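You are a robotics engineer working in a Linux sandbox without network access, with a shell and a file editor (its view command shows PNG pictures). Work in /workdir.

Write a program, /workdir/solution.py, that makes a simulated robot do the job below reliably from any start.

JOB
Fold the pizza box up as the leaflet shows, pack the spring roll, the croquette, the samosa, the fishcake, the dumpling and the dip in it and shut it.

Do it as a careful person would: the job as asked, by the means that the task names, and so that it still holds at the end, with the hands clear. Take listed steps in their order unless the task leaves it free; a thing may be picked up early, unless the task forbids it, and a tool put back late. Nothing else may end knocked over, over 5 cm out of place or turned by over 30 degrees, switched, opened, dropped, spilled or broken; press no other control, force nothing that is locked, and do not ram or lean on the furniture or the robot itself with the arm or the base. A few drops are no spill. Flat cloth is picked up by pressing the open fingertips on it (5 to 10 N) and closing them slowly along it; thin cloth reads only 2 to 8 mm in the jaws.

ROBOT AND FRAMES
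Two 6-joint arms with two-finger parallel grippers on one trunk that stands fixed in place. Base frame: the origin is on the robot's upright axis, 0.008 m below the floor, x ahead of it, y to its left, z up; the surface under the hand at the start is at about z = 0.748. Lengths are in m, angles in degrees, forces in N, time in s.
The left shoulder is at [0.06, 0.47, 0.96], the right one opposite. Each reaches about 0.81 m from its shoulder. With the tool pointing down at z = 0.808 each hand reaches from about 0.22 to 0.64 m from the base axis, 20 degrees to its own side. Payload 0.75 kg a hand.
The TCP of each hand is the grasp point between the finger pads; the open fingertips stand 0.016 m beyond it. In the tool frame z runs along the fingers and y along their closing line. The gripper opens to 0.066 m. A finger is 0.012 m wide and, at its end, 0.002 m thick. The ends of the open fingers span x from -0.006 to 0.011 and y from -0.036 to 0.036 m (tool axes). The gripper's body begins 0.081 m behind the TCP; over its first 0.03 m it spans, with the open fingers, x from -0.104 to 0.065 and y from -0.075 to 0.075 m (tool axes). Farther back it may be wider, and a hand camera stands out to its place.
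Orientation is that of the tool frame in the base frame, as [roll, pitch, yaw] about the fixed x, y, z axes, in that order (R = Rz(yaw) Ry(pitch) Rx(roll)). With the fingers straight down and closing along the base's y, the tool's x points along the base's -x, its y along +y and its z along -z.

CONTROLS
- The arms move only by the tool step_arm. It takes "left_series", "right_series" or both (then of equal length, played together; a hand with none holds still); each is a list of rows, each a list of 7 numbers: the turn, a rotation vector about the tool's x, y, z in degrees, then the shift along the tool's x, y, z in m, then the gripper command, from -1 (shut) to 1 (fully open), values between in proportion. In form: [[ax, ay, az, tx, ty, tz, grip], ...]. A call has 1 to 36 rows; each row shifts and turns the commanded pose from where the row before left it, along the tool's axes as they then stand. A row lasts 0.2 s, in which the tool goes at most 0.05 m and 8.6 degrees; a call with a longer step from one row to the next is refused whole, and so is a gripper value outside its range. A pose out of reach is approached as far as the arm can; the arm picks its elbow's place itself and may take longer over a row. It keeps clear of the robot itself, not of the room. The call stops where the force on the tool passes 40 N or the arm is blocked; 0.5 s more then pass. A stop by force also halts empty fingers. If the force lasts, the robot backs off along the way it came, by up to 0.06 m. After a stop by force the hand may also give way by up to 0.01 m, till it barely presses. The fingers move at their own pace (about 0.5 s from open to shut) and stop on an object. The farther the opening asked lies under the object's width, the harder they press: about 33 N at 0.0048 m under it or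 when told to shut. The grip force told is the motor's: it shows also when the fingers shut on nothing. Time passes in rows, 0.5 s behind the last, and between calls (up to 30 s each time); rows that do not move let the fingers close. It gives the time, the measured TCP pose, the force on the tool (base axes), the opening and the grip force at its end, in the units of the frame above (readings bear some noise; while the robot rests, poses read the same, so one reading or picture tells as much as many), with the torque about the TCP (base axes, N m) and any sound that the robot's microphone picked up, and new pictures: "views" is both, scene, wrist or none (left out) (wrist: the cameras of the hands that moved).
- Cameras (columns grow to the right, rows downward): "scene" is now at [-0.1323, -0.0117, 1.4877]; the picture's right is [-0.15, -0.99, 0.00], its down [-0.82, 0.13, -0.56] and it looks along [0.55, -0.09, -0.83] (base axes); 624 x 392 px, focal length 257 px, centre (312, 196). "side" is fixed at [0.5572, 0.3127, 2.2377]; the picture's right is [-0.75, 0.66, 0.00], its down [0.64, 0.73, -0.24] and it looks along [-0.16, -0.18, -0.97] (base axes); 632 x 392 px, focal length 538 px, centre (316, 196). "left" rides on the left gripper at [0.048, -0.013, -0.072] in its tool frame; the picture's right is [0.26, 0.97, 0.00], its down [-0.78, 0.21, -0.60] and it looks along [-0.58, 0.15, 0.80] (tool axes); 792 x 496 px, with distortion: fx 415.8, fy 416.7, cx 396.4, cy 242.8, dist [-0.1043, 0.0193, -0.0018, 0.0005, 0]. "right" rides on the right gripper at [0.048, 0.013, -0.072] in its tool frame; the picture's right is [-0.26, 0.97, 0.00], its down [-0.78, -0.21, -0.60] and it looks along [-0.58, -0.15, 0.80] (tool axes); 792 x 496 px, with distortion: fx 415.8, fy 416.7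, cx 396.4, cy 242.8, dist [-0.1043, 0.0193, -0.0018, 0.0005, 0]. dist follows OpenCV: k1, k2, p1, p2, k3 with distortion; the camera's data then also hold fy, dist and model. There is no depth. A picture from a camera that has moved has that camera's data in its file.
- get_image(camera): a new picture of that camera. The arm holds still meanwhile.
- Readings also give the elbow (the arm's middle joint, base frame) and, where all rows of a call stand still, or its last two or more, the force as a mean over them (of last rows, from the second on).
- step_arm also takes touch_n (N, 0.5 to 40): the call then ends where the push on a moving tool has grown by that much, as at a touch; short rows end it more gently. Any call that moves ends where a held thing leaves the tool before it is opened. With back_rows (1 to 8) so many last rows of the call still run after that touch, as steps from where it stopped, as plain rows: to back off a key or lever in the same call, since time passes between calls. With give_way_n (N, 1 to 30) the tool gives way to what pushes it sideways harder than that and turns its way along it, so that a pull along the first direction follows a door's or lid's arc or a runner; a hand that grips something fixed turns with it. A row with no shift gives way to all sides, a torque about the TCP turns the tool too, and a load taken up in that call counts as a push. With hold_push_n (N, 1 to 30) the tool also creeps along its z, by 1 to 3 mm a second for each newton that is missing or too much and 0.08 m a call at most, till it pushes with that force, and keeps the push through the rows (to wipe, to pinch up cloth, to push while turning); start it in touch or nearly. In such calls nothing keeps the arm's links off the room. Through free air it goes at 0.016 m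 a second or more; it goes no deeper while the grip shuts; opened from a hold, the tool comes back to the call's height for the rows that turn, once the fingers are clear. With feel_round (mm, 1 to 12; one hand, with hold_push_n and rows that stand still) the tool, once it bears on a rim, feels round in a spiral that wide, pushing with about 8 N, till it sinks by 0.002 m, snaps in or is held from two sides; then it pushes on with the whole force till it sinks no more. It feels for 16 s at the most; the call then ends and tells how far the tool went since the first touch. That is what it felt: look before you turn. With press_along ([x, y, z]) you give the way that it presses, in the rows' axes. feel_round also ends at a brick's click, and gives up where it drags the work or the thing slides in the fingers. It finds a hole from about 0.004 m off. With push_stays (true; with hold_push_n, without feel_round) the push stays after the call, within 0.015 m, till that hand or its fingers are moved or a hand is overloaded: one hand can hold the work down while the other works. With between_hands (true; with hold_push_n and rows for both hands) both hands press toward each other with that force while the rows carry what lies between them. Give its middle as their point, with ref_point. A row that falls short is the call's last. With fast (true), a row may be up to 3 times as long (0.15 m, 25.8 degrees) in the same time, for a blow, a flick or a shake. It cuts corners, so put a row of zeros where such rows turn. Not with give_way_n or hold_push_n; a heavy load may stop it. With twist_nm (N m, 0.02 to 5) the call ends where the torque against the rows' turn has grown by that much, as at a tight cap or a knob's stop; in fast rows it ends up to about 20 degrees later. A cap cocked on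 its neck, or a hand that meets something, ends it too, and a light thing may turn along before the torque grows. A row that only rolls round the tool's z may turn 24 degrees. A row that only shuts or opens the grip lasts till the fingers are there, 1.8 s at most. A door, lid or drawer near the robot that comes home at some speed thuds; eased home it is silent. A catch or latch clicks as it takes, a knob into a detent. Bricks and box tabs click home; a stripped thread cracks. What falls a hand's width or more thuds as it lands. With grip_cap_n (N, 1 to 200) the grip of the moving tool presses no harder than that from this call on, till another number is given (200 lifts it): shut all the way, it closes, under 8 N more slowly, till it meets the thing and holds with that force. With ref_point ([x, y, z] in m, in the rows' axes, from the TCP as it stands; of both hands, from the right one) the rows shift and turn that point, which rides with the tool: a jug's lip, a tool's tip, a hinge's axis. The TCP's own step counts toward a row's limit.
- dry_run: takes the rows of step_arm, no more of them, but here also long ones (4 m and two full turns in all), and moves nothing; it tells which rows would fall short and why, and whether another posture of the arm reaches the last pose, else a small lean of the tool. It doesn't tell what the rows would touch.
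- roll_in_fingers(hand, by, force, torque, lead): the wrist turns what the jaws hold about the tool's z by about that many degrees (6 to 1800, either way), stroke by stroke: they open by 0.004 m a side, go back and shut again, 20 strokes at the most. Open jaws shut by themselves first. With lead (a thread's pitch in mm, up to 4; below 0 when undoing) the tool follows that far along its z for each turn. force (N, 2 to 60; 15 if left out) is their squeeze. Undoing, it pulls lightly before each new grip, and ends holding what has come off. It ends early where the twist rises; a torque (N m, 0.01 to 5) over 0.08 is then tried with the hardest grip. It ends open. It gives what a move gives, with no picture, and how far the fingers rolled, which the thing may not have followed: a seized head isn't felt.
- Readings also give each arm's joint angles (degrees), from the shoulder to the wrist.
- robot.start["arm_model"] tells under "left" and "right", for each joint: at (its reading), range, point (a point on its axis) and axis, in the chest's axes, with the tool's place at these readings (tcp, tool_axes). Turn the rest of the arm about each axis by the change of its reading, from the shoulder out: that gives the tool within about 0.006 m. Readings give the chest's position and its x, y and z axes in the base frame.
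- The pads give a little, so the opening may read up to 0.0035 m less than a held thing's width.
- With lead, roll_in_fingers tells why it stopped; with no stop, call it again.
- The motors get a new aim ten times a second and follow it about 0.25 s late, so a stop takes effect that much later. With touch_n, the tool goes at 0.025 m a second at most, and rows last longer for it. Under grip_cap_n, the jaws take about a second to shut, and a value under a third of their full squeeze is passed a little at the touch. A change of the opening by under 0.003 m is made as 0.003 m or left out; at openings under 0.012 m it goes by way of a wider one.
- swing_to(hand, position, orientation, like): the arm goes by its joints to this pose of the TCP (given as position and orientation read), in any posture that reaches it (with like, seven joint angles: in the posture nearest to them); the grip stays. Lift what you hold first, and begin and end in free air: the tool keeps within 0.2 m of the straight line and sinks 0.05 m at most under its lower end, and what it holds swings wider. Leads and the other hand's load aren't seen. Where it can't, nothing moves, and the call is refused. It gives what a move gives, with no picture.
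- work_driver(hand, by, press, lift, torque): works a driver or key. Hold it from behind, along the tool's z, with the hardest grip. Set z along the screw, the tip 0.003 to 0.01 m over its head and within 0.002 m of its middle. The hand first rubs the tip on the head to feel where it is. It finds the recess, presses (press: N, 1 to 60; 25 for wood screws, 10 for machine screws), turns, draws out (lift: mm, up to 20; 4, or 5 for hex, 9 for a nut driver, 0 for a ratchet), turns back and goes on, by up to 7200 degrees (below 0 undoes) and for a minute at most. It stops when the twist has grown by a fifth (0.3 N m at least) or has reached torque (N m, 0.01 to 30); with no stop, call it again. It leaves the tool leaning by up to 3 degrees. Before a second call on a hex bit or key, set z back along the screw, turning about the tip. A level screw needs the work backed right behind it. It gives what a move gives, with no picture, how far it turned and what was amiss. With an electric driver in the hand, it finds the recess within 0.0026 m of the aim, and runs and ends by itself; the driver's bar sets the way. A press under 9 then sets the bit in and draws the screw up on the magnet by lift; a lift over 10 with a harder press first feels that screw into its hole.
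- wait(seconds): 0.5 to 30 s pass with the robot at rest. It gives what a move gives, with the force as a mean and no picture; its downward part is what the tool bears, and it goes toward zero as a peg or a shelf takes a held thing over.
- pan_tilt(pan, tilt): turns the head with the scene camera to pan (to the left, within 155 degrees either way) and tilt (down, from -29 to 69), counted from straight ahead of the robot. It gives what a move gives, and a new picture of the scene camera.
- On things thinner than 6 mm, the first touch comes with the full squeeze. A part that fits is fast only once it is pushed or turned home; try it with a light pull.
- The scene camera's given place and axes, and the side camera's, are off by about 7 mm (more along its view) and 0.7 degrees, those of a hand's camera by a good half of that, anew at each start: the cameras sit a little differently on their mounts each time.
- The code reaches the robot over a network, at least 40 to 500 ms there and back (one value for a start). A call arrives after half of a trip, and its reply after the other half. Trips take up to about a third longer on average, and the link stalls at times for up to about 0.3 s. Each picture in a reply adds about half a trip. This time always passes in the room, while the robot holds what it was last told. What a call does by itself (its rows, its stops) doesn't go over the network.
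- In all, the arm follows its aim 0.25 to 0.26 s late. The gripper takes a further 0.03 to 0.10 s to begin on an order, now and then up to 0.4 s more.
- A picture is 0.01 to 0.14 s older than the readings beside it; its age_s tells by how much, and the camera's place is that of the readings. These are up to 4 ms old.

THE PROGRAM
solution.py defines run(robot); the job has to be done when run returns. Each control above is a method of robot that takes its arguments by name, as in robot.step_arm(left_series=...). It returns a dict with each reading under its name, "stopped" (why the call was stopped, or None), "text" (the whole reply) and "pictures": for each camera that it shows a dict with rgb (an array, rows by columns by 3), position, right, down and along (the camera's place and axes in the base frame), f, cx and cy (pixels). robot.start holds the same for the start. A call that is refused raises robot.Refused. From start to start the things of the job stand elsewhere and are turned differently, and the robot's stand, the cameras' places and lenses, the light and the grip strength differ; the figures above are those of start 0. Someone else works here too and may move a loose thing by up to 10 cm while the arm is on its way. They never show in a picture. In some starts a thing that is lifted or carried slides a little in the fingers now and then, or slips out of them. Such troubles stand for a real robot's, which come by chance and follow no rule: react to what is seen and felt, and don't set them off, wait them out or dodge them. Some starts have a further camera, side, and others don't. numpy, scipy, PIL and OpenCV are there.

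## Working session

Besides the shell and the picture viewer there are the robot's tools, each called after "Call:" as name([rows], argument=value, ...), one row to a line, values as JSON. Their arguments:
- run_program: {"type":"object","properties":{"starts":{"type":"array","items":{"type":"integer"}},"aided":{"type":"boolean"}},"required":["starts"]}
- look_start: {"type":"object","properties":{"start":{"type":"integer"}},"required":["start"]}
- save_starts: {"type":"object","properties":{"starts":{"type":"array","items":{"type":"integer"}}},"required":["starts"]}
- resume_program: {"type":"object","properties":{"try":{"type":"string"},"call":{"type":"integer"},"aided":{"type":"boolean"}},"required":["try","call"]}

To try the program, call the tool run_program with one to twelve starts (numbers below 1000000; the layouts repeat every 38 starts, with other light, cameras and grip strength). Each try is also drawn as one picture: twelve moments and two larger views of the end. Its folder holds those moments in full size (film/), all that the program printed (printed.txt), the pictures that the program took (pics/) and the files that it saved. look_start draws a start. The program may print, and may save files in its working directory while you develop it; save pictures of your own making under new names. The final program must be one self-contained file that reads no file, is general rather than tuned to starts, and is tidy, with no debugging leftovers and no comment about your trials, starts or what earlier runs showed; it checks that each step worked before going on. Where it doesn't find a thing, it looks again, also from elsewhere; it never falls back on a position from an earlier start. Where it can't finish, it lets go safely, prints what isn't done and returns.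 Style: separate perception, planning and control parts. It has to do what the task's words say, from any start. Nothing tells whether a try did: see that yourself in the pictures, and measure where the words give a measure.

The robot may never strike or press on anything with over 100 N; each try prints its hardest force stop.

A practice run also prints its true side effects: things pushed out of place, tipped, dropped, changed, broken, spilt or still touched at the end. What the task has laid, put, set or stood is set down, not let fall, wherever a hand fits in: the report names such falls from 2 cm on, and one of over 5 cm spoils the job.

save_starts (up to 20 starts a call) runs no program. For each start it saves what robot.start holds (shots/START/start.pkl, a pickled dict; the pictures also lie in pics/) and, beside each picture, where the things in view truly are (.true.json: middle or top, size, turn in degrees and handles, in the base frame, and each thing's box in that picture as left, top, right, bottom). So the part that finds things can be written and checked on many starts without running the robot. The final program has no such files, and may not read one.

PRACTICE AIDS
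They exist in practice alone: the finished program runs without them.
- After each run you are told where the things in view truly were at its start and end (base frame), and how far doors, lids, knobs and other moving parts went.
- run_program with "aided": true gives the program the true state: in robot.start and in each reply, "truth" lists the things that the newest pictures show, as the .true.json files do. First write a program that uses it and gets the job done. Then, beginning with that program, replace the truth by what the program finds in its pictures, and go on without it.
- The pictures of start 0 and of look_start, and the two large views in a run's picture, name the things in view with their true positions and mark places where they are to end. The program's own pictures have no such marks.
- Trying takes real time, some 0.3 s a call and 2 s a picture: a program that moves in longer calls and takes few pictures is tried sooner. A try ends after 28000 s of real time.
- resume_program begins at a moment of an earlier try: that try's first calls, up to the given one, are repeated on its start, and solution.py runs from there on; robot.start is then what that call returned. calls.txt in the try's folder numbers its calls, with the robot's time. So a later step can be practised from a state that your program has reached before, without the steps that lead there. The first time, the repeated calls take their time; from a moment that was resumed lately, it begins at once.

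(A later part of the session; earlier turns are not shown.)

```bash
cd /workdir && cat src/e_arm.py src/f_bench.py
```

```text
# ===========================================================================
# Control: the arms
# ===========================================================================

JOINT_STIFFNESS = np.array([80, 220, 200, 80, 100, 20])  # N m a radian
MOST_ROWS = 36
MOST_TRIM = 3  # degrees
FULL_SQUEEZE = 200  # as a cap, this leaves the jaws all their strength
EMPTY_GAP = 0.0008  # jaws that read less than this hold nothing


class Rig:
    """The robot's arms and cameras, and its newest readings."""

    def __init__(self, robot):
        self.robot, self.reply, self.calibration = robot, robot.start, Calibration()
        self.arms = {side: Arm(self, side) for side in HANDS}
        self.clicks = 0

    def call(self, control, **arguments):
        try:
            reply = getattr(self.robot, control)(**arguments)
        except self.robot.Refused as refusal:
            raise Setback(f"the robot refused {control}: {refusal}") from refusal
        self.clicks += reply.get("heard", "").count("click")
        return reply

    def wait(self, seconds):
        self.reply = self.call("wait", seconds=seconds)

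    def views(self, cameras):
        self.wait(0.5)
        return [View(self.reply | self.call("get_image", camera=camera), camera, self.calibration) for camera in cameras]


class Arm:
    """Moves the true fingertips of one soft arm, allowing for sag, friction and wanted forces."""

    def __init__(self, rig, side):
        self.rig, self.side = rig, side
        self.trim = np.zeros(6)  # what is left of the following error, learnt on the way
        self.heading = np.zeros(6)  # the way each joint last turned, from -1 to 1
        self.force, self.finger = np.zeros(3), 0
        self.gap_asked = FULL_GAP
        self.carrying = False  # whether it matters if a thing leaves the jaws
        self.stops = 0
        self.goal = self.read()  # joint angles as they should read
        self.command = forward(side, self.goal + self.give(self.goal)[0]) @ inverse(TIP)
        if np.linalg.norm(step_of(DOWN @ self.command)[:3]) < 3:
            self.command[:3, :3] = DOWN[:3, :3]

    def read(self):
        return read_joints(self.rig.reply, self.side)

    @property
    def offsets(self):
        return self.rig.calibration.offsets[self.side]

    @property
    def joints(self):
        return self.goal + self.offsets

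    @property
    def aim(self):
        return forward(self.side, self.joints)

    @property
    def hand(self):
        return forward(self.side, self.read() + self.offsets)

    @property
    def gap(self):
        return self.rig.reply[f"{self.side}_finger_gap"]

    @property
    def balls(self):
        return arm_balls(self.side, self.joints, self.gap)

    def fingertip(self, finger):
        return place(self.hand @ shift(y=finger * self.gap / 2))

    def finger_toward(self, direction):
        return np.sign(self.aim[:3, 1] @ direction)

    def give(self, q):
        """Lead that each joint needs against the arm's weight, and against its friction."""
        elbow, wrist, hand = arm_chain(self.side, q)
        load = (8.7 * elbow + 8.9 * wrist + 2.9 * place(hand) - 20.5 * SHOULDER[self.side]) @ turn(Z, q[0])[:3, 0]
        return np.array([0, 0.4 - 0.24 * load, -0.3, 0, 0, 0]), np.array([0.33, 0.11 * abs(load), 0.42, 0.05, 0.07, 0.3])

    def rows_to(self, q):
        """Rows that bring the read joint angles to q while the fingertips exert the present force."""
        self.heading = np.clip(self.heading + (q - self.goal) / 0.25, -1, 1)
        self.goal = q
        sag, friction = self.give(q)
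        lead = friction * self.heading
        if self.force.any():
            points = place(forward(self.side, q + np.eye(7, 6) / 100) @ shift(y=self.finger * self.gap / 2))
            push = np.degrees((points[:6] - points[6]) @ self.force / np.radians(0.01) / JOINT_STIFFNESS)
            lead = push + np.where(lead * push < 0, lead * np.exp(-(push / friction) ** 2), lead)
        rows, ahead = [], np.minimum(q + sag + lead + self.trim, JOINT_STOPS)
        for pose in between(self.command, forward(self.side, ahead) @ inverse(TIP), 0.049, 8.5):
            rows.append([*step_of(inverse(self.command) @ pose).tolist(), 2 * self.gap_asked / FULL_GAP - 1])
            self.command = pose
        return rows

    def follow(self, path, gap=None, squeeze=None, push=None, finger=None):
        """Goes through true joint angles.

        The jaws go to the gap with the squeeze (N) at most. The push (N, base axes) is built up on the way,
        at the finger on that side of the tool's y axis or, with 0, at both. What is left out stays as it was.
        """
        self.gap_asked = self.gap_asked if gap is None else float(np.clip(gap, 0, FULL_GAP))
        self.finger = self.finger if finger is None else finger
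        options = {} if squeeze is None else {"grip_cap_n": float(squeeze)}
        steps = list(zip(path, np.linspace(self.force, self.force if push is None else push, len(path) + 1)[1:]))
        while steps:
            rows, sources, start = [], [], self.command
            for i, (q, self.force) in enumerate(steps):
                rows += self.rows_to(q - self.offsets)
                sources += [i] * (len(rows) - len(sources))
                if len(rows) > MOST_ROWS - 4:
                    break
            self.rig.reply = reply = self.rig.call("step_arm", **{f"{self.side}_series": rows}, **options)
            trouble = reply["stopped"]
            if not trouble:
                steps = steps[sources[self.rows_run(start, rows) - 1] + 1:]
                continue
            self.take_stock()
            if self.carrying or "left the tool" not in trouble:
                self.force, self.stops = np.zeros(3), self.stops + 1
                raise Setback(f"the {self.side} arm was {trouble}")
            steps = steps[sources[min(int(re.search(r"row (\d+)", trouble)[1]), len(rows)) - 1]:]
        if not is_near(self.hand, self.aim, 0.03, 12): dbg('far lag',mm(self.lag),step_of(inverse(self.hand)@self.aim)[:3].round()) #DBG
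        if not is_near(self.hand, self.aim, 0.06, 25):
            self.take_stock()
            raise Setback(f"the {self.side} hand fell far short of its aim")

    def rows_run(self, start, rows):
        """How many rows were run: one that falls short is its call's last, and the command stays where it got to."""
        note = self.rig.reply.get(f"{self.side} hand out of reach, approached as far as the arm can", "")
        shortfall = re.search(r"row (\d+):.*? short by ([\d.]+) m and ([\d.]+) degrees", note)
        if not shortfall:
            return len(rows)
        *whole, last = np.array(rows)[:int(shortfall[1]), :6]
        length = np.linalg.norm(last[3:]) + np.linalg.norm(last[:3]) / 1000
        missing = float(shortfall[2]) + float(shortfall[3]) / 1000
        self.command = reduce(np.matmul, map(step_pose, [*whole, last * max(1 - missing / (length + 1e-9), 0)]), start)
        return len(whole) + 1

    def take_stock(self):
        """At a stop the robot commands the pose that it measures, from which the shoulder then sags."""
        self.goal = self.read()
        self.command = forward(self.side, self.goal + self.give(self.goal)[0] * (0, 0.68, 0, 0, 0, 0)) @ inverse(TIP)
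        self.trim = np.zeros(6)

    def take_bearings(self):
        """Learns the following error in free air. One that is too large for sag means that a command was cut short."""
        self.trim += self.goal - self.read()
        if abs(self.trim).max() > MOST_TRIM:
            sag, friction = self.give(self.read())
            self.command = forward(self.side, self.read() + sag + friction * self.heading) @ inverse(TIP)
            self.trim = np.zeros(6)

    def move(self, *poses, metres=0.02, degrees=5, **options):
        """Goes straight from pose to pose, by at most the given metres and degrees a row."""
        steps = [step for pair in zip((self.aim, *poses), poses) for step in between(*pair, metres, degrees)]
        path = joints_for(self.side, np.array(steps))
        if joint_margin(path - self.offsets).min() < -4 or abs(np.diff([self.joints, *path], axis=0)).max() > 180:
            raise Setback(f"a pose is out of the {self.side} arm's reach")
        self.follow(path, **options)

    def back_off(self, distance, **options):
        self.move(self.aim @ shift(z=-distance), **options)

    def stay(self, rows=3, **options):
        self.follow([self.joints] * rows, **options)

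    @property
    def lag(self):
        return np.linalg.norm(place(self.hand) - place(self.aim))

    def is_held_up(self, by):
        return place(self.hand)[2] > place(self.aim)[2] + by

    @property
    def bearing(self):
        """With how many newtons the hand seems to rest on something."""
        return self.rig.reply[f"{self.side}_wrist_force"][2]

    def ease_off(self, bearing):
        for _ in range(5):
            if self.bearing > bearing:
                self.move(shift(z=0.001) @ self.aim)

    def settle(self, within=0.0015, bearing=25):
        """Takes up the following error, unless the hand turns out to rest on something."""
        trim, first_lag = self.trim, self.lag
        for _ in range(4):
            if self.lag < within or self.bearing > bearing:
                break
            lag = self.goal - self.read()
            self.trim = np.clip(self.trim + lag * [0.8, 0.8, 0.8, 0.5, 0.5, 0.5], -MOST_TRIM, MOST_TRIM)
            self.heading = np.clip(self.heading + lag / 0.15, -1, 1)
            self.stay(1)
        if self.lag > max(0.75 * first_lag, within, 0.003):
            dbg('blocked settle',mm(first_lag),mm(self.lag)) #DBG
            self.trim = trim

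    def press(self, push, finger=0):
        """Builds up a push on what the fingertips touch, at the depth where they are found to bear."""
        self.stay(push=0.4 * push, finger=finger)
        short = (self.fingertip(finger) - place(self.aim @ shift(y=finger * self.gap / 2))) @ unit(push)
        self.move(*[shift(*short * unit(push)) @ self.aim] * 3, push=push)
        missing = (push + self.rig.reply[f"{self.side}_wrist_force"]) @ unit(push)
        if missing > 3:
            self.stay(push=push + missing * unit(push))

    def shut(self, squeeze):
        """Closes the jaws till they come to rest."""
        for _ in range(6):
            before = self.gap
            self.stay(4, gap=0, squeeze=squeeze)
            if self.gap < CARD or self.gap > before - 0.0005:
                return

    def grip_card(self):
        self.shut(FULL_SQUEEZE)
        if not EMPTY_GAP < self.gap < 0.012:
            raise Setback(f"the {self.side} hand missed the card")

    def let_go(self, gap):
        """Stops pushing before the jaws open, so that the fingers neither jump nor drag."""
        if self.force.any():
            self.move(*[shift(z=0.003) @ self.aim] * 2, push=0)
        self.stay(gap=gap)


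# ===========================================================================
# Control: looking, travelling, holding and moving the box
# ===========================================================================

class Bench:
    """The robot at the table, with what it knows of the things there."""

    def __init__(self, robot):
        self.rig = Rig(robot)
        self.arms = self.rig.arms
        self.world = self.planner = None
        self.held = None  # the way in which a hand now holds the box still
        self.seen_at = None  # the readings at the last look
        self.doubt = {}  # for the creases that were worked since that look, the ranges in which their angles lie
        self.surveys = 0

    @property
    def box(self):
        return self.world.box

    def expect(self, angles):
        self.world.box = self.box.folded(angles)

    def survey(self):
        """Finds the things from high up, then calibrates arms and cameras on close views of them."""
        views = self.high_views()
        fingers = {side: match_fingers([view for view in views if view.camera == side]) for side in HANDS}
        for view in views:
            view.hidden = view.robot_mask()
        learn_table_colour(views)
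        world = find_things(views, TABLE_GUESS, 0.15)  # till they are calibrated, the views agree only roughly
        learn_table_colour(views, world)
        world = calibrate(views, fingers, world, (40, 30, 20, 10))
        world = calibrate(views, fingers, find_things(views, world.table_height), (15, 10, 6))
        for name in "board", "leaflet":
            dbg('share',name,'%.2f'%outline_share(views, world, name),'%.2f'%SCORES[name]) #DBG
            if outline_share(views, world, name) < 0.45:
                raise Setback(f"the {name} was not seen clearly")
        self.adopt(world)
        self.adopt(calibrate(views + self.close_views(), fingers, self.world, (30, 15, 8, 5)))
        learn_table_colour(views, self.world)
        self.world.table_map = map_table(views, self.world)
        self.world.foods = find_foods([view for view in views if view.camera != "left"], FOODS, place(self.world.board),
                                      0.16, self.world.table_height + BOARD_HEIGHT)
        surveyed = self.box.frame
        self.look(self.arms["left"])
        if not is_near(surveyed, self.box.frame, 0.012, 4):
            raise Setback("the blank does not lie where it was first seen")

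    def high_views(self):
        """Views over the whole table, each time from somewhat other places."""
        views = []
        for side in reversed(HANDS):
            arm = self.arms[side]
            self.rig.calibration.offsets[side] = np.zeros(6)
            for q in joints_for(side, survey_poses(side, self.surveys)):
                arm.follow(joint_line(arm.joints, q), gap=FULL_GAP)
                views += self.rig.views([side])
        self.surveys += 1
        return views + self.rig.views(["scene"])

    def close_views(self):
        views = []
        targets = [place(self.world.board), *apply(self.box.frame, [(x, y, 0) for x in (-0.07, 0.07) for y in (-0.13, 0.15)])]
        for side, arm in self.arms.items():
            stances = self.viewpoints(arm, targets[side == "left":], 0.22)
            for q in sorted(most_varied(stances, [arm.joints], 5), key=lambda q: -q[5] * SIGN[side]):
                self.travel(arm, forward(side, q))
                views += self.rig.views([side])
            self.rest(arm)
        return views

    def adopt(self, world):
        self.world, self.planner = world, Planner(world, self.rig.calibration)

    def viewpoints(self, arm, targets, distance, tilts=(-15, 5, 25)):
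        return self.planner.viewpoints(arm.side, self.arms[OTHER[arm.side]].balls, targets, distance, tilts)

    def travel(self, arm, pose, gap=None):
        route = self.planner.route(arm.side, arm.joints, joints_for(arm.side, pose), max(arm.gap, gap or 0),
                                   self.arms[OTHER[arm.side]].balls)
        arm.follow(route, gap=gap)
        arm.take_bearings()

    def rest(self, arm):
        pose = self.planner.rest_pose(arm.side)
        if np.linalg.norm(place(pose) - place(arm.aim)) > 0.005:
            self.travel(arm, pose, FULL_GAP)

    def rest_arms(self):
        for arm in self.arms.values() if self.world else ():
            self.rest(arm)

    def look(self, arm, roam=True):
        """Finds the box anew, and the angles of the creases in doubt; if need be, the arm looks from elsewhere."""
        views, stances = self.rig.views([arm.side, OTHER[arm.side], "scene"]), [arm.joints]
        while True:
            try:
                self.world.update_box(track_box(views, self.world, self.doubt))
                self.seen_at, self.doubt = self.rig.reply, {}
                return
            except Setback:
                targets = [place(self.box.crease(name, 0)) for name in self.doubt] or [place(self.box.frame)]
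                fresh = most_varied(self.viewpoints(arm, targets, 0.28), stances, 1)
                if not roam or not fresh or len(stances) > 3:
                    raise
            stances += fresh
            self.travel(arm, forward(arm.side, stances[-1]), FULL_GAP)
            views = self.rig.views([arm.side, "scene"]) + [view for view in views if view.camera in HANDS]

    def glance(self, arm):
        """Finds the box's place anew, if that can be done from where the hands are."""
        with suppress(Setback):
            self.world.update_box(track_box(self.rig.views([arm.side, "scene"]), self.world, {}))

    def stand_back(self, arm):
        """Rests the arms and looks. Rough angles from the head camera first let them find their way round the box."""
        self.world.box = search_angles(self.rig.views(["scene"]), self.box, self.doubt)
        self.rest(arm)
        if self.held is None:
            self.rest_arms()
        self.look(arm)

    def let_go(self):
        """Both hands stop pushing, open a little and draw back from whatever they touch; the one that holds goes last."""
        for arm in sorted(self.arms.values(), key=lambda arm: arm.force.any()):
            with suppress(Setback):
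                arm.let_go(arm.gap + 0.02 * (arm.gap > EMPTY_GAP))
                if self.world and place(arm.aim)[2] < self.world.table_height + 0.27:
                    arm.back_off(0.03)
                    arm.back_off(0.04)
        self.held = None

    def hover(self, way):
        """Brings a hand to the start of a way and looks from there; tells whether the box was where it was expected."""
        arm, expected = self.arms[way.side], self.box.frame @ way.keys[0]
        if self.seen_at is not self.rig.reply or not is_near(arm.aim, expected):
            self.travel(arm, expected, way.gap)
            self.look(arm)
            if not is_near(self.box.frame @ way.keys[0], expected):
                return False
            if not is_near(arm.aim, expected):
                self.travel(arm, expected, way.gap)
        return True

    def get_ready(self, task):
        """Brings the box to where the task can be done and the hands to their starts; gives the option chosen."""
        least = EASILY
        for _ in range(6):
            option = self.planner.choose(task, self.held, least)
            if option is None:
                self.move_box([task, *folds_left(self.box)])
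                least = BARELY
                continue
            work, hold = option[0], next((way for way in option if way.press), None)
            if hold is not self.held:
                self.release_hold()
            if hold is None:
                self.rest(self.arms[OTHER[work.side]])
            if (hold is self.held or self.take_hold(hold)) and self.hover(work):
                return option
        raise Setback("the box could not be brought to a place where the hands can work on it")

    def take_hold(self, way):
        arm = self.arms[way.side]
        self.rest(self.arms[OTHER[way.side]])
        if not self.hover(way):
            return False
        start, pose = self.box.frame @ way.keys[:2]
        arm.move(start, pose @ shift(z=-0.008), gap=way.gap)
        arm.settle(0.002)
        arm.move(pose, metres=0.004)
        if way.gap < FULL_GAP:
            arm.shut(FULL_SQUEEZE)
        arm.press(-way.press * Z)
        self.held = way
        return True

    def release_hold(self):
        if self.held:
            way, self.held = self.held, None
            arm = self.arms[way.side]
            arm.let_go(way.gap)
            arm.move(arm.aim @ inverse(way.keys[1]) @ way.keys[0])

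    def slip_under(self, arm, path, hinge, degrees):
        """The holding hand tips the box about a line across it, so that the other one gets under an edge that lay flat."""
        holder, axis = self.arms[self.held.side], self.box.frame @ shift(y=hinge)
        level = holder.aim
        arm.move(shift(z=0.008) @ path[0], gap=0, squeeze=10)
        arm.settle()
        holder.stay(2, push=0)
        holder.move(*[axis @ turn(X, degrees) @ inverse(axis) @ level] * 3, metres=0.005, degrees=1.5)
        snap(holder.side,'scene') #DBG
        arm.move(*path, metres=0.005)
        snap(arm.side,'scene') #DBG
        holder.move(level, metres=0.005, degrees=1.5)
        holder.press(-self.held.press * Z)

    def grip_side(self, way, radius):
        """Grips a side from above; where it leans out, the closing jaws stand it up."""
        arm, name = self.arms[way.side], way.pose.args[0]
        outward = self.box.crease(name, self.box.angles[name])[:3, 0] * (1, 1, 0) * (WALL_HEIGHT + radius) / 2
        above, astride = shift(*outward) @ way.pose(self.box, 90, radius, [0.075 - radius, 0])
        arm.move(above, above, gap=0.04 + np.linalg.norm(outward))
        arm.move(astride)
        arm.settle(0.002)
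        arm.move(way.pose(self.box, 90, radius), metres=0.005, gap=0, squeeze=15)
        arm.grip_card()

    def move_box(self, tasks):
        """Slides the box to a place that suits the tasks, holding it by a side or pressing on its floor."""
        self.release_hold()
        way, path = self.planner.find_move(tasks)
        if is_near(path[0], path[-1], 0.006, 2):
            return
        sides = [] if way in slide_ways() else standing_sides(self.box)
        arm = self.arms[way.side]
        self.rest(self.arms[OTHER[way.side]])
        if not self.hover(way):
            return
        self.doubt = {name: (20, 100) for name in sides if self.box.angles["front wall"] < 70}
        if sides:
            self.grip_side(way, 0.025)
        else:
            arm.move(way.pose(self.box, 0.07, 0.012, 0), gap=way.gap)
            arm.move(way.pose(self.box, 0.07, CARD / 2, 0), metres=0.004)
            arm.press(-6 * Z)
        grip = inverse(self.box.frame) @ arm.aim
        arm.move(*path[1:] @ grip, metres=0.01, degrees=2.5)
        self.world.update_box(self.box.placed(path[-1]))
        if sides:
            arm.settle(0.002)
        arm.let_go(max(arm.gap, 0.03))
        arm.move(path[-1] @ way.keys[0])
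        self.look(arm)
```

```bash
cd /workdir && sed -n 1,400p src/c_see.py
```

```text
# ===========================================================================
# Perception: pictures
# ===========================================================================

CAMERAS = (*HANDS, "scene")
CARD_WARMTH = 0.31  # logarithm of the card's red over blue, against the table's
NOT_CARD = np.array([-2.75, 0, 3.75])  # colour weights that give 0 on card, however lit, and 1 on the table
BRIGHT = np.full(3, 2 / 3)
FIELD = at_height(list(product(np.arange(-1.3, 1.3, 0.016), np.arange(-0.85, 0.85, 0.016))), 1)  # rays through a picture
Edges = namedtuple("Edges", "parts points pixels normals weights")


class Calibration:
    """What has been learnt about the arms and the cameras."""

    def __init__(self):
        self.offsets = {side: np.zeros(6) for side in HANDS}  # true joint angles less the read ones
        self.mounts = {camera: np.zeros(6) for camera in CAMERAS}  # steps from the nominal camera poses
        self.gains = {camera: np.ones(3) for camera in CAMERAS}  # colour gains that make the table grey


class View:
    """A picture with the stance that the robot had for it."""

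    def __init__(self, reply, camera, calibration):
        self.camera, self.calibration, self.picture = camera, calibration, reply["pictures"][camera]
        self.joints = {side: read_joints(reply, side) for side in HANDS}
        self.gaps = {side: reply[f"{side}_finger_gap"] for side in HANDS}
        self.hidden = self.robot_mask()
        colour = cv2.GaussianBlur(self.picture["rgb"].astype(np.float32), (0, 0), 1.0) + 3
        self.colour = colour / np.percentile(colour[..., 0][~self.hidden], 80)

    @property
    def eye(self):
        """The camera's pose by the present calibration."""
        if self.camera in HANDS:
            side = self.camera
            nominal = forward(side, self.joints[side] + self.calibration.offsets[side]) @ CAMERA_MOUNT[side]
        else:
            nominal = shift(*self.picture["position"]) @ axes(self.picture["along"], np.array(self.picture["right"]))
        return nominal @ step_pose(self.calibration.mounts[self.camera])

    def project(self, points, eye):
        lens = self.picture
        x, y, z = np.moveaxis((points - place(eye)) @ eye[:3, :3], -1, 0)
        x, y = x / np.maximum(z, 0.002), y / np.maximum(z, 0.002)
        if lens.get("dist") is not None:
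            k1, k2, p1, p2, k3 = lens["dist"]
            r2 = np.minimum(x * x + y * y, 4)
            gain = 1 + r2 * (k1 + r2 * (k2 + r2 * k3)) + 2 * np.clip(p1 * y + p2 * x, -0.1, 0.1)
            x, y = x * gain + p2 * r2, y * gain + p1 * r2
        return np.stack([lens["f"] * x + lens["cx"], lens.get("fy", lens["f"]) * y + lens["cy"]], -1)

    def pixels_a_metre(self, points, eye):
        return self.picture["f"] / np.maximum((points - place(eye)) @ eye[:3, 2], 0.04)

    def robot_mask(self):
        mask, eye = np.zeros(self.picture["rgb"].shape[:2], np.uint8), self.eye
        far = apply(eye, 2 * FIELD)
        for pixel in self.project(far[depth_behind(ROBOT_BODY, place(eye), far) < 0], eye).astype(int).tolist():
            cv2.circle(mask, pixel, 6, 1, -1)
        for side in HANDS:
            if side == self.camera:
                sections = ((0.002, 0.006, 0.004), (-0.03, 0.016, 0.012), (-0.045, 0.023, 0.021), (-0.062, 0.031, 0.03))
                finger = np.array([(x, self.gaps[side] / 2 + y, z) for z, half, thick in sections
                                   for x in (-half, half) for y in (-0.002, thick)])
                mount = CAMERA_MOUNT[side] @ step_pose(self.calibration.mounts[side])
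                for s in 1, -1:
                    cv2.fillConvexPoly(mask, cv2.convexHull(np.int32(self.project(finger * (1, s, 1), mount))), 1)
            else:
                balls = arm_balls(side, self.joints[side] + self.calibration.offsets[side], self.gaps[side])
                radii = (BALL_RADII + 0.006) * self.pixels_a_metre(balls, eye)
                ahead = (balls - place(eye)) @ eye[:3, 2] > 0.03
                for middle, radius in zip(self.project(balls, eye)[ahead], radii[ahead]):
                    cv2.circle(mask, middle.astype(int).tolist(), int(radius), 1, -1)
        return mask > 0

    @cached_property
    def open_colour(self):
        return np.where(self.hidden[..., None], np.nan, self.colour).astype(np.float32)

    def colours(self, pixels):
        """Colours at pixels, the lit table being about (1, 1, 1); NaN on the robot and outside the picture."""
        grid = np.float32(np.clip(pixels, -9, 9999)).reshape(-1, pixels.shape[-2], 2)
        found = cv2.remap(self.open_colour, grid, None, cv2.INTER_LINEAR, borderValue=(np.nan,) * 3)
        return found.reshape(*pixels.shape[:-1], 3) * self.calibration.gains[self.camera]

    def across(self, points, along, outward, eye):
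        """Pixels of points on an edge, and the picture's direction straight out across the edge."""
        pixels = self.project(points, eye)
        normals = unit((self.project(points + 1e-4 * along, eye) - pixels)[..., ::-1] * (1, -1))
        out = np.sum(normals * (self.project(points + 1e-4 * outward, eye) - pixels), -1, keepdims=True)
        return pixels, np.where(out < 0, -normals, normals)


def warmth(colours):
    return np.log(colours[..., 0] / colours[..., 2])


def strongest_rise(profiles, steps, reach, either_way=False):
    """Where along each profile (sampled at the steps, in pixels) it rises most within reach, and by how much."""
    rise, steps = profiles[:, 8:] - profiles[:, :-8], steps[4:-4]
    rise = np.nan_to_num(np.where(either_way, abs(rise), rise))
    best = (rise * np.maximum(1 - (steps / (reach + 2)) ** 4, 0)).argmax(1)
    strength = rise[np.arange(len(rise)), best]
    share = np.maximum(rise - 0.7 * strength[:, None], 0) * (abs(steps - steps[best, None]) < 3.5)
    return share @ steps / (share.sum(1) + 1e-9), strength


# ===========================================================================
# Perception: finding things in views from above
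# ===========================================================================

class Grid:
    """Level cells over a part of the table."""

    def __init__(self, low, high, cell):
        self.low, self.cell = np.asarray(low, float), cell
        self.xy = np.stack(np.meshgrid(*[np.arange(a, b, cell) for a, b in zip(low, high)], indexing="ij"), -1)

    def cells(self, points):
        return (points[..., :2] - self.low) / self.cell

    def covered(self, frame, outlines):
        return filled([self.cells(apply(frame, at_height(outline, 0))) for outline in outlines], self.xy.shape[:2])

    def colours(self, views, z, solids=()):
        """The median of what the views show at the height z; NaN where none shows it."""
        points = at_height(self.xy.reshape(-1, 2), z)
        layers = []
        for view in views:
            pixels = view.project(points, view.eye)
            pixels[depth_behind([*ROBOT_BODY, *solids], place(view.eye), points) < 0] = -9
            layers.append(view.colours(pixels.reshape(self.xy.shape)))
        layers = np.array(layers)
        order = np.argsort(layers.sum(-1, keepdims=True), 0)
        middle = np.take_along_axis(order, np.isfinite(layers[..., :1]).sum(0, keepdims=True) // 2, 0)
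        return np.take_along_axis(layers, middle, 0)[0]

    def search(self, layers, band, yaws, spread=(0, 0), bonus=0):
        """Where a pattern fits best: score, x, y and yaw.

        Each layer gives outlines, a map of what belongs inside them and one of what belongs in a band round them.
        Seen aslant, the top and the foot of a rounded thing stand off its outline by the spread.
        """
        size = max(np.linalg.norm(outline, axis=1).max() for outlines, _, _ in layers for outline in outlines)
        half = int((size + band + np.linalg.norm(spread)) / self.cell) + 1
        found = []
        for yaw in yaws:
            score = np.zeros(self.xy.shape[:2]) + bonus
            for outlines, inside, outside in layers:
                turned = [outline @ turn(Z, -yaw)[:2, :2] for outline in outlines]
                shape = filled([np.vstack([rim, 0.7 * rim + spread, 0.7 * rim - spread]) / self.cell + half for rim in turned],
                               (2 * half + 1,) * 2)
                ring = (distance_transform_edt(~shape) * self.cell < band) & ~shape
                for values, mask in (inside, shape), (outside, ring):
                    score += cv2.filter2D(np.float32(np.nan_to_num(values)), -1, np.float32(mask / mask.sum()),
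                                          borderType=cv2.BORDER_CONSTANT) / (2 * len(layers))
            best = cv2.GaussianBlur(score, (0, 0), 0.002 / self.cell).argmax()
            found.append((score.flat[best], *self.xy.reshape(-1, 2)[best], yaw))
        return max(found)


def filled(polygons, shape):
    mask = np.zeros(shape, np.uint8)
    for polygon in polygons:
        cv2.fillConvexPoly(mask, cv2.convexHull(np.int32(np.round(polygon[:, ::-1] * 16))), 1, shift=4)
    return mask > 0


def likeness(value, wanted, within):
    """1 near the wanted value, 0 at the given distance from it, -1 far off."""
    return np.clip(2.5 * (1 - abs(value - wanted) / within), -1, 1)


TABLE_GRID = Grid((0.0, -0.7), (1.0, 0.95), 0.004)
TABLE_GUESS = 0.742


def learn_table_colour(views, world=None):
    """Sets each camera's gains by the table round the blank or, before that is found, by the brightest ground."""
    if world is None:
        points = at_height(Grid((0.25, -0.3), (0.55, 0.6), 0.01).xy.reshape(-1, 2), TABLE_GUESS)
    else:
        away = distance_transform_edt(~TABLE_GRID.covered(world.box.frame, BLANK_OUTLINES)) * TABLE_GRID.cell
        points = at_height(TABLE_GRID.xy[(away > 0.012) & (away < 0.04)], world.table_height)
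    for camera in CAMERAS:
        colours = np.vstack([view.colours(view.project(points, view.eye)) for view in views if view.camera == camera])
        colours = colours[np.isfinite(colours[:, 0])]
        if len(colours) > 50:
            colours = colours[colours[:, 2] >= np.percentile(colours[:, 2], 85 if world is None else 40)]
            views[0].calibration.gains[camera] *= np.median(colours[:, :1] / colours, axis=0)


def find_things(views, table_height, least_score=0.33):
    """Finds the flat blank, the board and the leaflet."""
    def found(name, layers, yaws, taken=False):
        score, x, y, yaw = TABLE_GRID.search(layers, 0.028, yaws, bonus=-1.0 * taken)
        SCORES[name]=score #DBG
        if score < least_score:
            raise Setback(f"the {name} was not found")
        return flat_pose(x, y, table_height, yaw)

    colours = TABLE_GRID.colours(views, table_height + 0.005)
    card = likeness(warmth(colours), CARD_WARMTH + 0.06, 0.22)
    box = found("blank", [(BLANK_OUTLINES, card, -card)], range(-90, 91, 2))
    slate = np.minimum(likeness(warmth(colours), -0.4, 0.22), likeness(colours[..., 2], 0.55, 0.35))
    board = found("board", [([BOARD_OUTLINE], slate, likeness(warmth(colours), 0.1, 0.25))], range(0, 180, 3))
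    layers = []
    for outline in LEAFLET_PICTURES:
        middle = apply(LEAFLET_FACE, at_height(outline, 0)).mean(0)
        warm = warmth(TABLE_GRID.colours(views, table_height + middle[2]))
        layers.append(([circle(0.03) + middle[:2]], likeness(warm, 0.5, 0.35), likeness(warm, -0.1, 0.22)))
    leaflet = found("leaflet", layers, range(-60, 61, 2), TABLE_GRID.covered(box, [np.vstack(BLANK_OUTLINES)]))
    return World(Box(box @ shift(z=CARD / 2)), board, leaflet)


def map_table(views, world):
    """For each cell, how far it lies within the table, and how far from the other things that lie there."""
    def depth_within(mask):
        return (distance_transform_edt(mask) - distance_transform_edt(~mask)) * TABLE_GRID.cell

    def smoothed(mask):
        return cv2.medianBlur(np.uint8(mask), 7) > 0

    colours = TABLE_GRID.colours(views, world.table_height, [LEAFLET.at(world.leaflet)])
    known = (TABLE_GRID.covered(world.box.frame, BLANK_OUTLINES) | TABLE_GRID.covered(world.board, [BOARD_OUTLINE])
             | TABLE_GRID.covered(world.leaflet, [rectangle(0.12, 0.23) + (0.1, 0)]))
    gaudy = smoothed((warmth(colours) > 0.6) | (colours[..., 0] > 1.3 * colours[..., 1])) & (depth_within(known) < -0.03)
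    pieces, _ = label(smoothed(known | ((warmth(colours) > -0.09) & (colours[..., 0] > 0.45))) & ~gaudy)
    ground = pieces == pieces[tuple(TABLE_GRID.cells(place(world.box.frame)).astype(int))]
    ground &= filled([np.argwhere(ground & (depth_within(known) < -0.012))], ground.shape)  # the blank may overhang
    before_edge = (np.cumsum(ground, 0) == 0) & ground.any(0)
    return np.array([depth_within(ground), depth_within((ground | before_edge) & ~gaudy)])


def roundness(colours, radius):
    """How well the edges at the radius (in cells) round each cell follow a circle, from -1 to 1."""
    def twice_turned(vectors, faint):
        return vectors ** 2 / (abs(vectors) ** 2 + faint ** 2)

    down, across = np.gradient(cv2.GaussianBlur(np.log(colours[..., 1]), (0, 0), 0.8))
    edges = twice_turned(np.nan_to_num(down + 1j * across), 0.012)
    steps = np.arange(-int(radius) - 2, int(radius) + 3)
    spokes = steps[:, None] + 1j * steps
    ring = np.maximum(2 - abs(abs(spokes) - radius), 0)
    return fftconvolve(edges, twice_turned(spokes.conj(), 0.1) * ring / ring.sum(), "same").real


def food_cues(colours, food, cell):
    """Maps of what speaks for the food's inside, for its surroundings and, as white hardly stands out, for its rim."""
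    warm, red = warmth(colours), np.log(colours[..., 0] / colours[..., 1])
    if food.tint[0] > CARD_WARMTH:
        kind = np.minimum(likeness(warm, 1.2, 0.62), likeness(red / np.maximum(warm, 0.1), 0.37, 0.2))
        hue = likeness(red / np.maximum(warm, 0.1), food.tint[1] / food.tint[0], 0.08)
        return np.minimum(kind, 0.75 + 0.25 * hue), -kind, np.zeros(kind.shape)
    kind = np.minimum(likeness(warm, 0, 0.28), likeness(colours[..., 0], 1.4, 0.9))
    hue = likeness(2 * red - warm, 2 * food.tint[1] - food.tint[0], 0.1)
    return np.minimum(kind, 0.75 + 0.25 * hue), 0.3 * (kind < 0), roundness(colours, food.outline.max() / cell) - 0.6


def find_foods(views, names, middle, reach, height, solids=()):
    """Finds those of the foods that stand at the given height within reach of a place; their frames by name."""
    grid = Grid(middle[:2] - reach - 0.05, middle[:2] + reach + 0.05, 0.0015)
    taken, found = np.zeros(grid.xy.shape[:2], bool), {}
    eyes = np.array([place(view.eye) - height * Z for view in views])
    steepness = (1 + (cdist(eyes[:, :2], grid.xy.reshape(-1, 2)) / eyes[:, 2:]) ** 2).reshape(-1, 1, *taken.shape) ** -4

    @cache
    def cues(name):
        food = FOODS[name]
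        maps = np.array([food_cues(grid.colours([view], height + food.height * food.widest, solids), food, grid.cell)
                         for view in views])
        weights = steepness * np.isfinite(maps[:, :1])
        return *np.nansum(weights * maps[:, :2], 0) / (weights.sum(0) + 1e-6), maps[:, 2].max(0)

    def search(name):
        food, (inside, outside, rim) = FOODS[name], cues(name)
        spread = 0.85 * food.height * (1 - food.widest) * np.mean((middle - eyes)[:, :2] / eyes[:, 2:], 0)
        layer = [food.outline], np.where(taken, -1, inside), np.where(taken, 0.3, outside)
        return grid.search([layer], 0.007, range(0, food.period, 12 if reach else 3), spread, rim), name

    while len(found) < len(names):
        (score, x, y, yaw), name = max(search(name) for name in names if name not in found)
        SCORES[name]=score #DBG
        if score < 0.45:
            break
        found[name] = flat_pose(x, y, height, yaw)
        taken |= grid.covered(found[name], [1.1 * FOODS[name].outline])
    return found


SCORES={} #DBG
# ===========================================================================
# Perception: fitting the models to the edges in the pictures
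# ===========================================================================

PARTS = [*PANELS, "board", "leaflet"]


def part_rims():
    """Points round all flat parts: their part, place, outward direction and half thickness."""
    shapes = [(name, panel.outline, 0.006, CARD / 2) for name, panel in PANELS.items()]
    shapes += [("board", BOARD_OUTLINE, 0.012, BOARD_HEIGHT / 2)]
    shapes += [("leaflet", outline, 0.012, 0.0) for outline in LEAFLET_PICTURES]
    rows = [(PARTS.index(name), point, outward, half)
            for name, outline, spacing, half in shapes for point, outward in zip(*rim_of(outline, spacing))]
    return [np.array(column) for column in zip(*rows)]


RIM_PARTS, RIM_POINTS, RIM_OUTWARD, RIM_HALF = part_rims()


def part_frames(world):
    return np.concatenate([world.box.frames, [world.board @ shift(z=BOARD_HEIGHT / 2), world.leaflet @ LEAFLET_FACE]])


def moved(frames, points, share=1):
    """Takes each point by its own frame to the base frame; with a share of 0, each direction."""
    return np.einsum("...ij,...j->...i", frames[..., :3, :3], points) + share * place(frames)


def match_edges(view, eye, world, names, metres, pixels):
    """Finds the outlines of the named parts in a view, within the given metres plus pixels of where they are expected.

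    All points of the outline that should show are returned; those that were not found have no weight.
    """
    chosen = np.isin(RIM_PARTS, [PARTS.index(name) for name in names])
    parts, points, outward = RIM_PARTS[chosen], RIM_POINTS[chosen], RIM_OUTWARD[chosen]
    frames, origin = part_frames(world)[parts], place(eye)
    sight = moved(inverse(frames), origin) - points
    points = points - np.sign(sight[:, 2:] * np.sum(sight * outward, 1, keepdims=True)) * RIM_HALF[chosen, None] * Z
    along, spots = moved(frames, np.cross(Z, outward), 0), moved(frames, points)
    beside = unit(np.cross(along, spots - origin))
    beside *= np.sign(np.sum(beside * moved(frames, outward + np.sign(points * Z), 0), 1, keepdims=True))
    behind = depth_behind(world.box.solids, origin, spots + 0.003 * beside)
    on_card = np.isfinite(np.minimum(behind, depth_behind(world.box.solids, origin, spots + 0.008 * beside)))
    middles, normals = view.across(spots, along, beside, eye)
    shown = depth_behind([*world.box.solids, *ROBOT_BODY, LEAFLET.at(world.leaflet)], origin, spots) > -0.003
    shown &= np.isfinite(view.colours(middles[:, None] + normals[:, None] * [[-3], [3]])).all((1, 2))
    shown &= ~on_card | (np.isfinite(behind) & (behind > 0.015))
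    if not shown.any():
        return Edges(parts[:0], points[:0], middles[:0], normals[:0], np.zeros(0))
    parts, points, middles, normals, on_card = parts[shown], points[shown], middles[shown], normals[shown], on_card[shown]
    reach = pixels + metres * view.pixels_a_metre(spots[shown], eye)[:, None]
    steps = np.arange(-int(reach.max()) - 5, int(reach.max()) + 5.1, 0.5)
    colours = view.colours(middles[:, None] + normals[:, None] * steps[:, None])
    mix = np.where((on_card | (parts == PARTS.index("board")))[:, None], BRIGHT, NOT_CARD)
    offsets, strength = strongest_rise(np.einsum("nsc,nc->ns", colours, mix), steps, reach, on_card[:, None])
    return Edges(parts, points, middles + normals * offsets[:, None], normals,
                 (strength > 0.22) * np.where(on_card, 0.5, 1.0))


def outline_share(views, world, name):
    """How much of a thing's outline the views bear out."""
    weights = np.concatenate([match_edges(view, view.eye, world, [name], 0, 5).weights for view in views])
    return weights.sum() / (len(weights) + 15)


def misfit(view, eye, frames, edges):
    """Pixels by which each edge point is off."""
    return np.sum((view.project(moved(frames[edges.parts], edges.points), eye) - edges.pixels) * edges.normals, 1)


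def softened(errors, scale):
    """Lets errors beyond the scale count for ever less."""
    return np.sign(errors) * np.sqrt(np.log1p((errors / scale) ** 2))


MOUNT_SPREAD = np.array([0.3, 0.3, 0.3, 0.004, 0.004, 0.004])
OFFSET_SPREAD = np.array([0.8, 0.6, 0.8, 2.5, 2.5, 2.5])


def match_fingers(views):
    """Finds the open fingers' edges in the views of one hand, and by them how its camera sits."""
    view, rows = views[0], []
    for s in 1, -1:
        for start, end, count in (((-0.0039, 0, 0), (0.0038, 0, 0), 6),
                                  ((-0.00545, 0.0001, -0.002), (-0.01315, 0.0018, -0.03), 8),
                                  ((0.0054, 0.0027, -0.002), (0.01215, 0.00655, -0.025), 8)):
            line = np.linspace(start, end, count)
            rows += [np.multiply((p + Y * FULL_GAP / 2, unit(line[-1] - line[0]), p - (0, 0.002, -0.015)), (1, s, 1))
                     for p in line]
    points, along, outward = np.moveaxis(rows, 1, 0)
    light = np.sqrt(np.mean([other.colour.mean(2) for other in views], axis=0))
    mount = np.zeros(6)

    def eye(step):
        return CAMERA_MOUNT[view.camera] @ step_pose(step)

    for reach in 35, 20, 8, 4, 3:
        middles, normals = view.across(points, along, outward, eye(mount))
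        steps = np.arange(-reach - 5, reach + 5.1, 0.5)
        lines = middles[:, None] + normals[:, None] * steps[:, None]
        offsets, _ = strongest_rise(map_coordinates(light, [lines[..., 1], lines[..., 0]], order=1), steps, reach)
        edges = Edges(np.zeros(len(points), int), points, middles + normals * offsets[:, None], normals, 1)
        mount = least_squares(lambda step: np.r_[softened(misfit(view, eye(step), SAME[None], edges), reach / 3),
                                                 step / MOUNT_SPREAD], mount, x_scale=MOUNT_SPREAD).x
    view.calibration.mounts[view.camera] = mount
    return edges
```

```bash
cd /workdir && cat dev/mc.py; cat src/i_food.py | head -40; sed -n 1,100p src/g_fold.py
```

```text
exec(open('/workdir/dev/lib.py').read())
from multiprocessing import Pool
DR=pickle.load(open('/workdir/dev/drift.pkl','rb'))
def one(arg):
    d,seed=arg; h=(None,0.729,0.750,0.738)[seed%4]; rng=np.random.default_rng(seed+1000*int(d.split('start')[1])); n,b=load(d+'/ck_0.pkl'); w=b.world; P=Planner(w,b.rig.calibration); t0=time.time(); s=int(d.split('start')[1])
    if h:
        T=shift(z=h-w.table_height); w.box=w.box.placed(T@w.box.frame); w.board=T@w.board; w.leaflet=T@w.leaflet; w.foods={k:T@v for k,v in w.foods.items()}
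    out=['%s L%d #%d: '%(d.split('/')[-1].replace('start',''),s%38,seed)]
    def drift(k):
        v=DR.get(k)
        if v:
            x,y,a=v[rng.integers(len(v))]; F=w.box.frame@flat_pose(x,y,0,a); w.update_box(w.box.placed(F))
    def move(tasks):
        way,path=P.find_move(tasks)
        if way is None: out.append('<none>'); return False
        w.update_box(w.box.placed(path[-1]@flat_pose(*rng.normal(0,0.003,2),0,rng.normal(0,0.8)))); out.append(' %s%s,%d] '%('SLIDE[' if way in slide_ways() else '[',mm(place(path[-1])[:2]/10).replace(' ',','),round(yaw_of(path[-1])))); return True
    def ready(t,n):
        least=EASILY
        for i in range(6):
            o=P.choose(t,None,least)
            if o: m=P.rate(t,w.box.frame[None]).max(); out.append(n+(str(int(m*10)) if m<0.2 else '')); return o
            if not move([t,*folds_left(w.box)]) and least==BARELY: break
            least=BARELY
        raise Setback(n)
    try:
        w.board_home=w.board; sh=shove_aside(P)
        if sh: out.append('SHOVE(%s %s %ds) '%(sh.side[0],mm(place(sh.goal)-place(w.board)),time.time()-t0)); w.update_board(sh.goal)
        for name in P.sides_in_order():
            c=name[0]; o=ready(ear_lift_task(name),c); ear=o[0].pose.args[0]; drift((short(ear),'pry')); w.box=w.box.folded({ear:21})
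            for a in [2]*rng.choice([0,0,1,1,2,3])+[13]: ready(ear_root_task(ear),'r'); drift((c+'sroot','pry')); w.box=w.box.folded({name:a})
            for a in [[30,60],[30,60],[20,35,60],[18,25,45,60]][rng.integers(4)]: ready(pry_task(name),'p'); drift((c+'s','pry')); w.box=w.box.folded({name:a})
            for a in [[83],[83],[83],[65,83]][rng.integers(4)]: ready(side_fold_task(name),'o'); drift(('ns','fold')); w.box=w.box.folded({name:a,ear:0})
        for e in EARS: ready(ear_task(e),'e'); drift((short(e),'fold')); w.box=w.box.folded({e:90})
        ready(front_task(),'R'); w.box=w.box.folded(dict.fromkeys(FRONT+SIDES,90)); drift(('nsroot','pry'))
        ready(back_wall_task(),'L'); w.box=w.box.folded({'back wall':35,'lid':5})
        for n in WINGS: ready(wing_task(n,35,5),'w'); w.box=w.box.folded({n:90})
        ready(flap_task(35,5),'f'); w.box=w.box.folded({'back wall':30,'lid':10,'lid flap':75})
        move([closing_task(30,10,75)]+[reach_task(f.slot) for f in reversed(FOODS.values())]); out.append('{')
        for name in FOODS:
            for k in range(3):
                st=stage_toward(P,name); w.foods[name]=st.goal; out.append(st.side[0])
                if FoodPlanner(P,name).is_home(): break
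                out.append('>')
        out.append('}'); ready(closing_task(30,10,75),'C')
    except Setback as e: out.append(' FAIL %s'%e); dump('/tmp/mc_%d_%d.pkl'%(s,seed),(w,b.rig.calibration))
    return ''.join(out)+' %ds'%(time.time()-t0)
if __name__=='__main__':
    ds={int(d.split('start')[1].split('/')[0]):os.path.dirname(d) for d in sorted(glob.glob('/workdir/runs/*/ck_0.pkl')) if d.split('/')[3]>'085'}
    U={}
    for s,d in ds.items():
        F=load(d+'/ck_0.pkl')[1].box.frame; k=next((k for k in U if k[0]==s%38 and np.hypot(k[1]-F[0,3],k[2]-F[1,3])<0.02),(s%38,F[0,3],F[1,3])); U[k]=s
    S=[int(a) for a in sys.argv[2:]] or [s for s in U.values() if s not in (81,91,96,129,271,395)]
    a,b=map(int,sys.argv[1].split(':'))
    for r in Pool(2).imap(one,[(ds[s],k) for k in range(a,b) for s in sorted(S,key=lambda s:s%38)]): print(r,flush=True)
# ===========================================================================
# Control: packing
# ===========================================================================

FOOD_SQUEEZE = 4  # N; soft food keeps a dent from 7 N on
LIGHT_TOUCH = 7  # N; a fingertip that bears harder on the board sticks there under so soft a squeeze


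def bring_box_near(bench):
    raise_back_wall(bench)
    bench.release_hold()
    tasks = [closing_task(*rounded_angles(bench.box, LID)), *[reach_task(food.slot) for food in reversed(FOODS.values())]]
    bench.move_box(tasks)


def sight_food(bench, arm, name):
    """Finds a food precisely from close above; tells whether it lies where it was thought to, else forgets its place."""
    world = bench.world
    expected, period = world.foods.pop(name), FOODS[name].period
    found = find_foods(bench.rig.views([arm.side]), [name], place(expected), 0, expected[2, 3], world.solids()).get(name)
    if found is None or np.linalg.norm(place(found) - place(expected)) > 0.02:
        return False
    turned = (yaw_of(found) - yaw_of(expected) + period / 2) % period - period / 2
    world.foods[name] = flat_pose(*place(found), yaw_of(expected) + turned)
    return abs(turned) < 12


def seek_food(bench, name):
    """Looks over the board, the box and the table round them, from more and more places, till the food is found."""
    world, arm = bench.world, bench.arms["right"]
    bench.rest(bench.arms["left"])
    ends = apply(world.board, [(0, -0.08, 0), (0, 0.08, 0)])
    middle = (place(world.board) + place(bench.box.frame)) / 2
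    search = partial(find_foods, middle=middle, reach=0.33, height=world.table_height + BOARD_HEIGHT / 2)
    stances, views = [arm.joints], bench.rig.views(HANDS)
    for targets in [middle], ends, [place(bench.box.frame), middle], [*ends, place(bench.box.frame)]:
        for target in targets:
            for q in most_varied(bench.viewpoints(arm, [target], 0.3, (-35, -15, 5)), stances, 1):
                stances.append(q)
                bench.travel(arm, forward(arm.side, q), FULL_GAP)
# ===========================================================================
# Control: folding the tray
# ===========================================================================

def attempts(is_done, complaint, count=3):
    """Counts off attempts till the work is done."""
    for attempt in range(count):
        if is_done():
            return
        yield attempt
    if not is_done():
        raise Setback(complaint)


def bends(bench, name, wanted):
    """Counts off attempts till a crease keeps the wanted angle; after repeated ones a little less will do."""
    for allowance in 0, 0, 3:
        if bench.box.angles[name] > wanted - allowance:
            return
        yield allowance
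    if bench.box.angles[name] < wanted - 10:
        raise Setback(f"the {name} does not stay folded")


def pry_once(bench, way):
    """One fingertip pins the card by the crease; the other presses on the panel's edge and lifts it as the hand leans."""
    arm, name = bench.arms[way.side], way.pose.args[0]
    angle, crease = bench.box.angles[name], Box(bench.box.frame).crease(name, 0)
    span = PANELS[name].width * np.cos(np.radians(angle)) + CARD / 2 * np.sin(np.radians(angle))
    inside = min(0.062 - span, 0.015 if angle < 20 else FULL_GAP)
    pose, pin = partial(way.pose, bench.box), arm.finger_toward(-crease[:3, 0])
    most_lean = bench.planner.most_lean(way, inside)
    squeeze, push = (7, -12 * Z) if name in EARS else (14, -17 * Z - 3 * crease[:3, 0])
    push *= max(0.85 ** arm.stops, 0.6)  # an arm that has run into its force limit presses less

    def lean_to(lean, width, **options):
        """As the panel rises the card slips under the pin, so the hand goes out to meet the crease."""
        slip = np.interp(lean, (12, 32), (0, 0.012 * (name in SIDES)))
        arm.move(*[pose(inside - slip, arm.fingertip(pin)[2] - crease[2, 3], lean, width)] * 3, degrees=2.5, finger=pin, **options)

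    bench.doubt = {name: (max(angle - 15, 0), angle + 50)}
    lean = -5.5 if angle < 12 else -1
    arm.move(pose(inside, 0.05, lean, FULL_GAP), pose(inside, 0.0135, lean, FULL_GAP), gap=FULL_GAP)
    arm.settle()
    if angle < 12:  # the outer fingertip has to lie as low as it can, so it feels for the table first
        arm.move(pose(inside, 0.005, lean, FULL_GAP), metres=0.005)
        arm.stay(push=-6 * Z, finger=-pin)
        table, lean = arm.fingertip(-pin)[2], 0
        arm.move(*[pose(inside, table + CARD - crease[2, 3], lean, FULL_GAP)] * 3, degrees=3, push=push, finger=pin)
        for wanted in 0.0012, -0.0003:
            lean -= np.degrees((arm.fingertip(-pin)[2] - table - wanted) / FULL_GAP)
            lean_to(lean, FULL_GAP)
    else:
        arm.move(pose(inside, CARD / 2, lean, FULL_GAP), metres=0.005)
        arm.press(push, pin)
    lean_to(lean, FULL_GAP - 0.005, gap=FULL_GAP - 0.016, squeeze=squeeze)
    st=lambda:'[%d g%.1f f%.0f F%d]'%(lean,arm.gap*1e3,bench.rig.reply[arm.side+'_finger_force'],bench.rig.reply[arm.side+'_wrist_force'][2]) #DBG
    s=st() #DBG
    for lean in np.linspace(lean, most_lean, 6)[1:]:
        lean_to(lean, arm.gap - 0.001, gap=max(arm.gap - 0.01, inside + 0.014), squeeze=squeeze,
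                push=push * np.interp(lean, (13, 30), (1, 0.65)))
        s+=st() #DBG
    bench.rig.wait(10)
    dbg(s); snap(arm.side) #DBG
    lean_to(lean, arm.gap, push=-5 * Z)
    lean_to(lean, FULL_GAP, gap=FULL_GAP)
    arm.move(*[shift(z=0.004) @ arm.aim] * 2, push=0)
    arm.move(pose(inside, 0.06, 0, FULL_GAP), bench.box.frame @ way.keys[0])
    bench.look(arm)


def pry_up(bench, side):
    """Lifts a side off the table; each time its crease keeps a little more of the bend."""
    for _ in attempts(lambda: side in standing_sides(bench.box), f"the {side} would not come up", 10):
        ear = max(carried_by([side]) - {side}, key=bench.box.angles.get)
        if bench.box.angles[side] > 7:
            task = pry_task(side)
        else:
            task = ear_root_task(ear) if bench.box.angles[ear] > 12 else ear_lift_task(side)
        pry_once(bench, bench.get_ready(task)[0])


def overfold(arm, pose, start, top, seconds):
    """Card springs back, so a crease is held well beyond square for a while."""
    arm.move(*pose(np.linspace(start, top, int((top - start) / 6) + 2)), degrees=8)
    if arm.gap < EMPTY_GAP:
        raise Setback("the card slipped out of the jaws")
    arm.rig.wait(seconds)
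    snap(arm.side,'scene',OTHER[arm.side]) #DBG
    arm.move(*pose(np.linspace(top, 93, 10)), degrees=8)
    arm.let_go(0.03)
    arm.back_off(0.045)


def fold_sides(bench):
    for name in bench.planner.sides_in_order():
        for _ in bends(bench, name, 80.5):
            pry_up(bench, name)
            way, = bench.get_ready(side_fold_task(name))
            arm = bench.arms[way.side]
```

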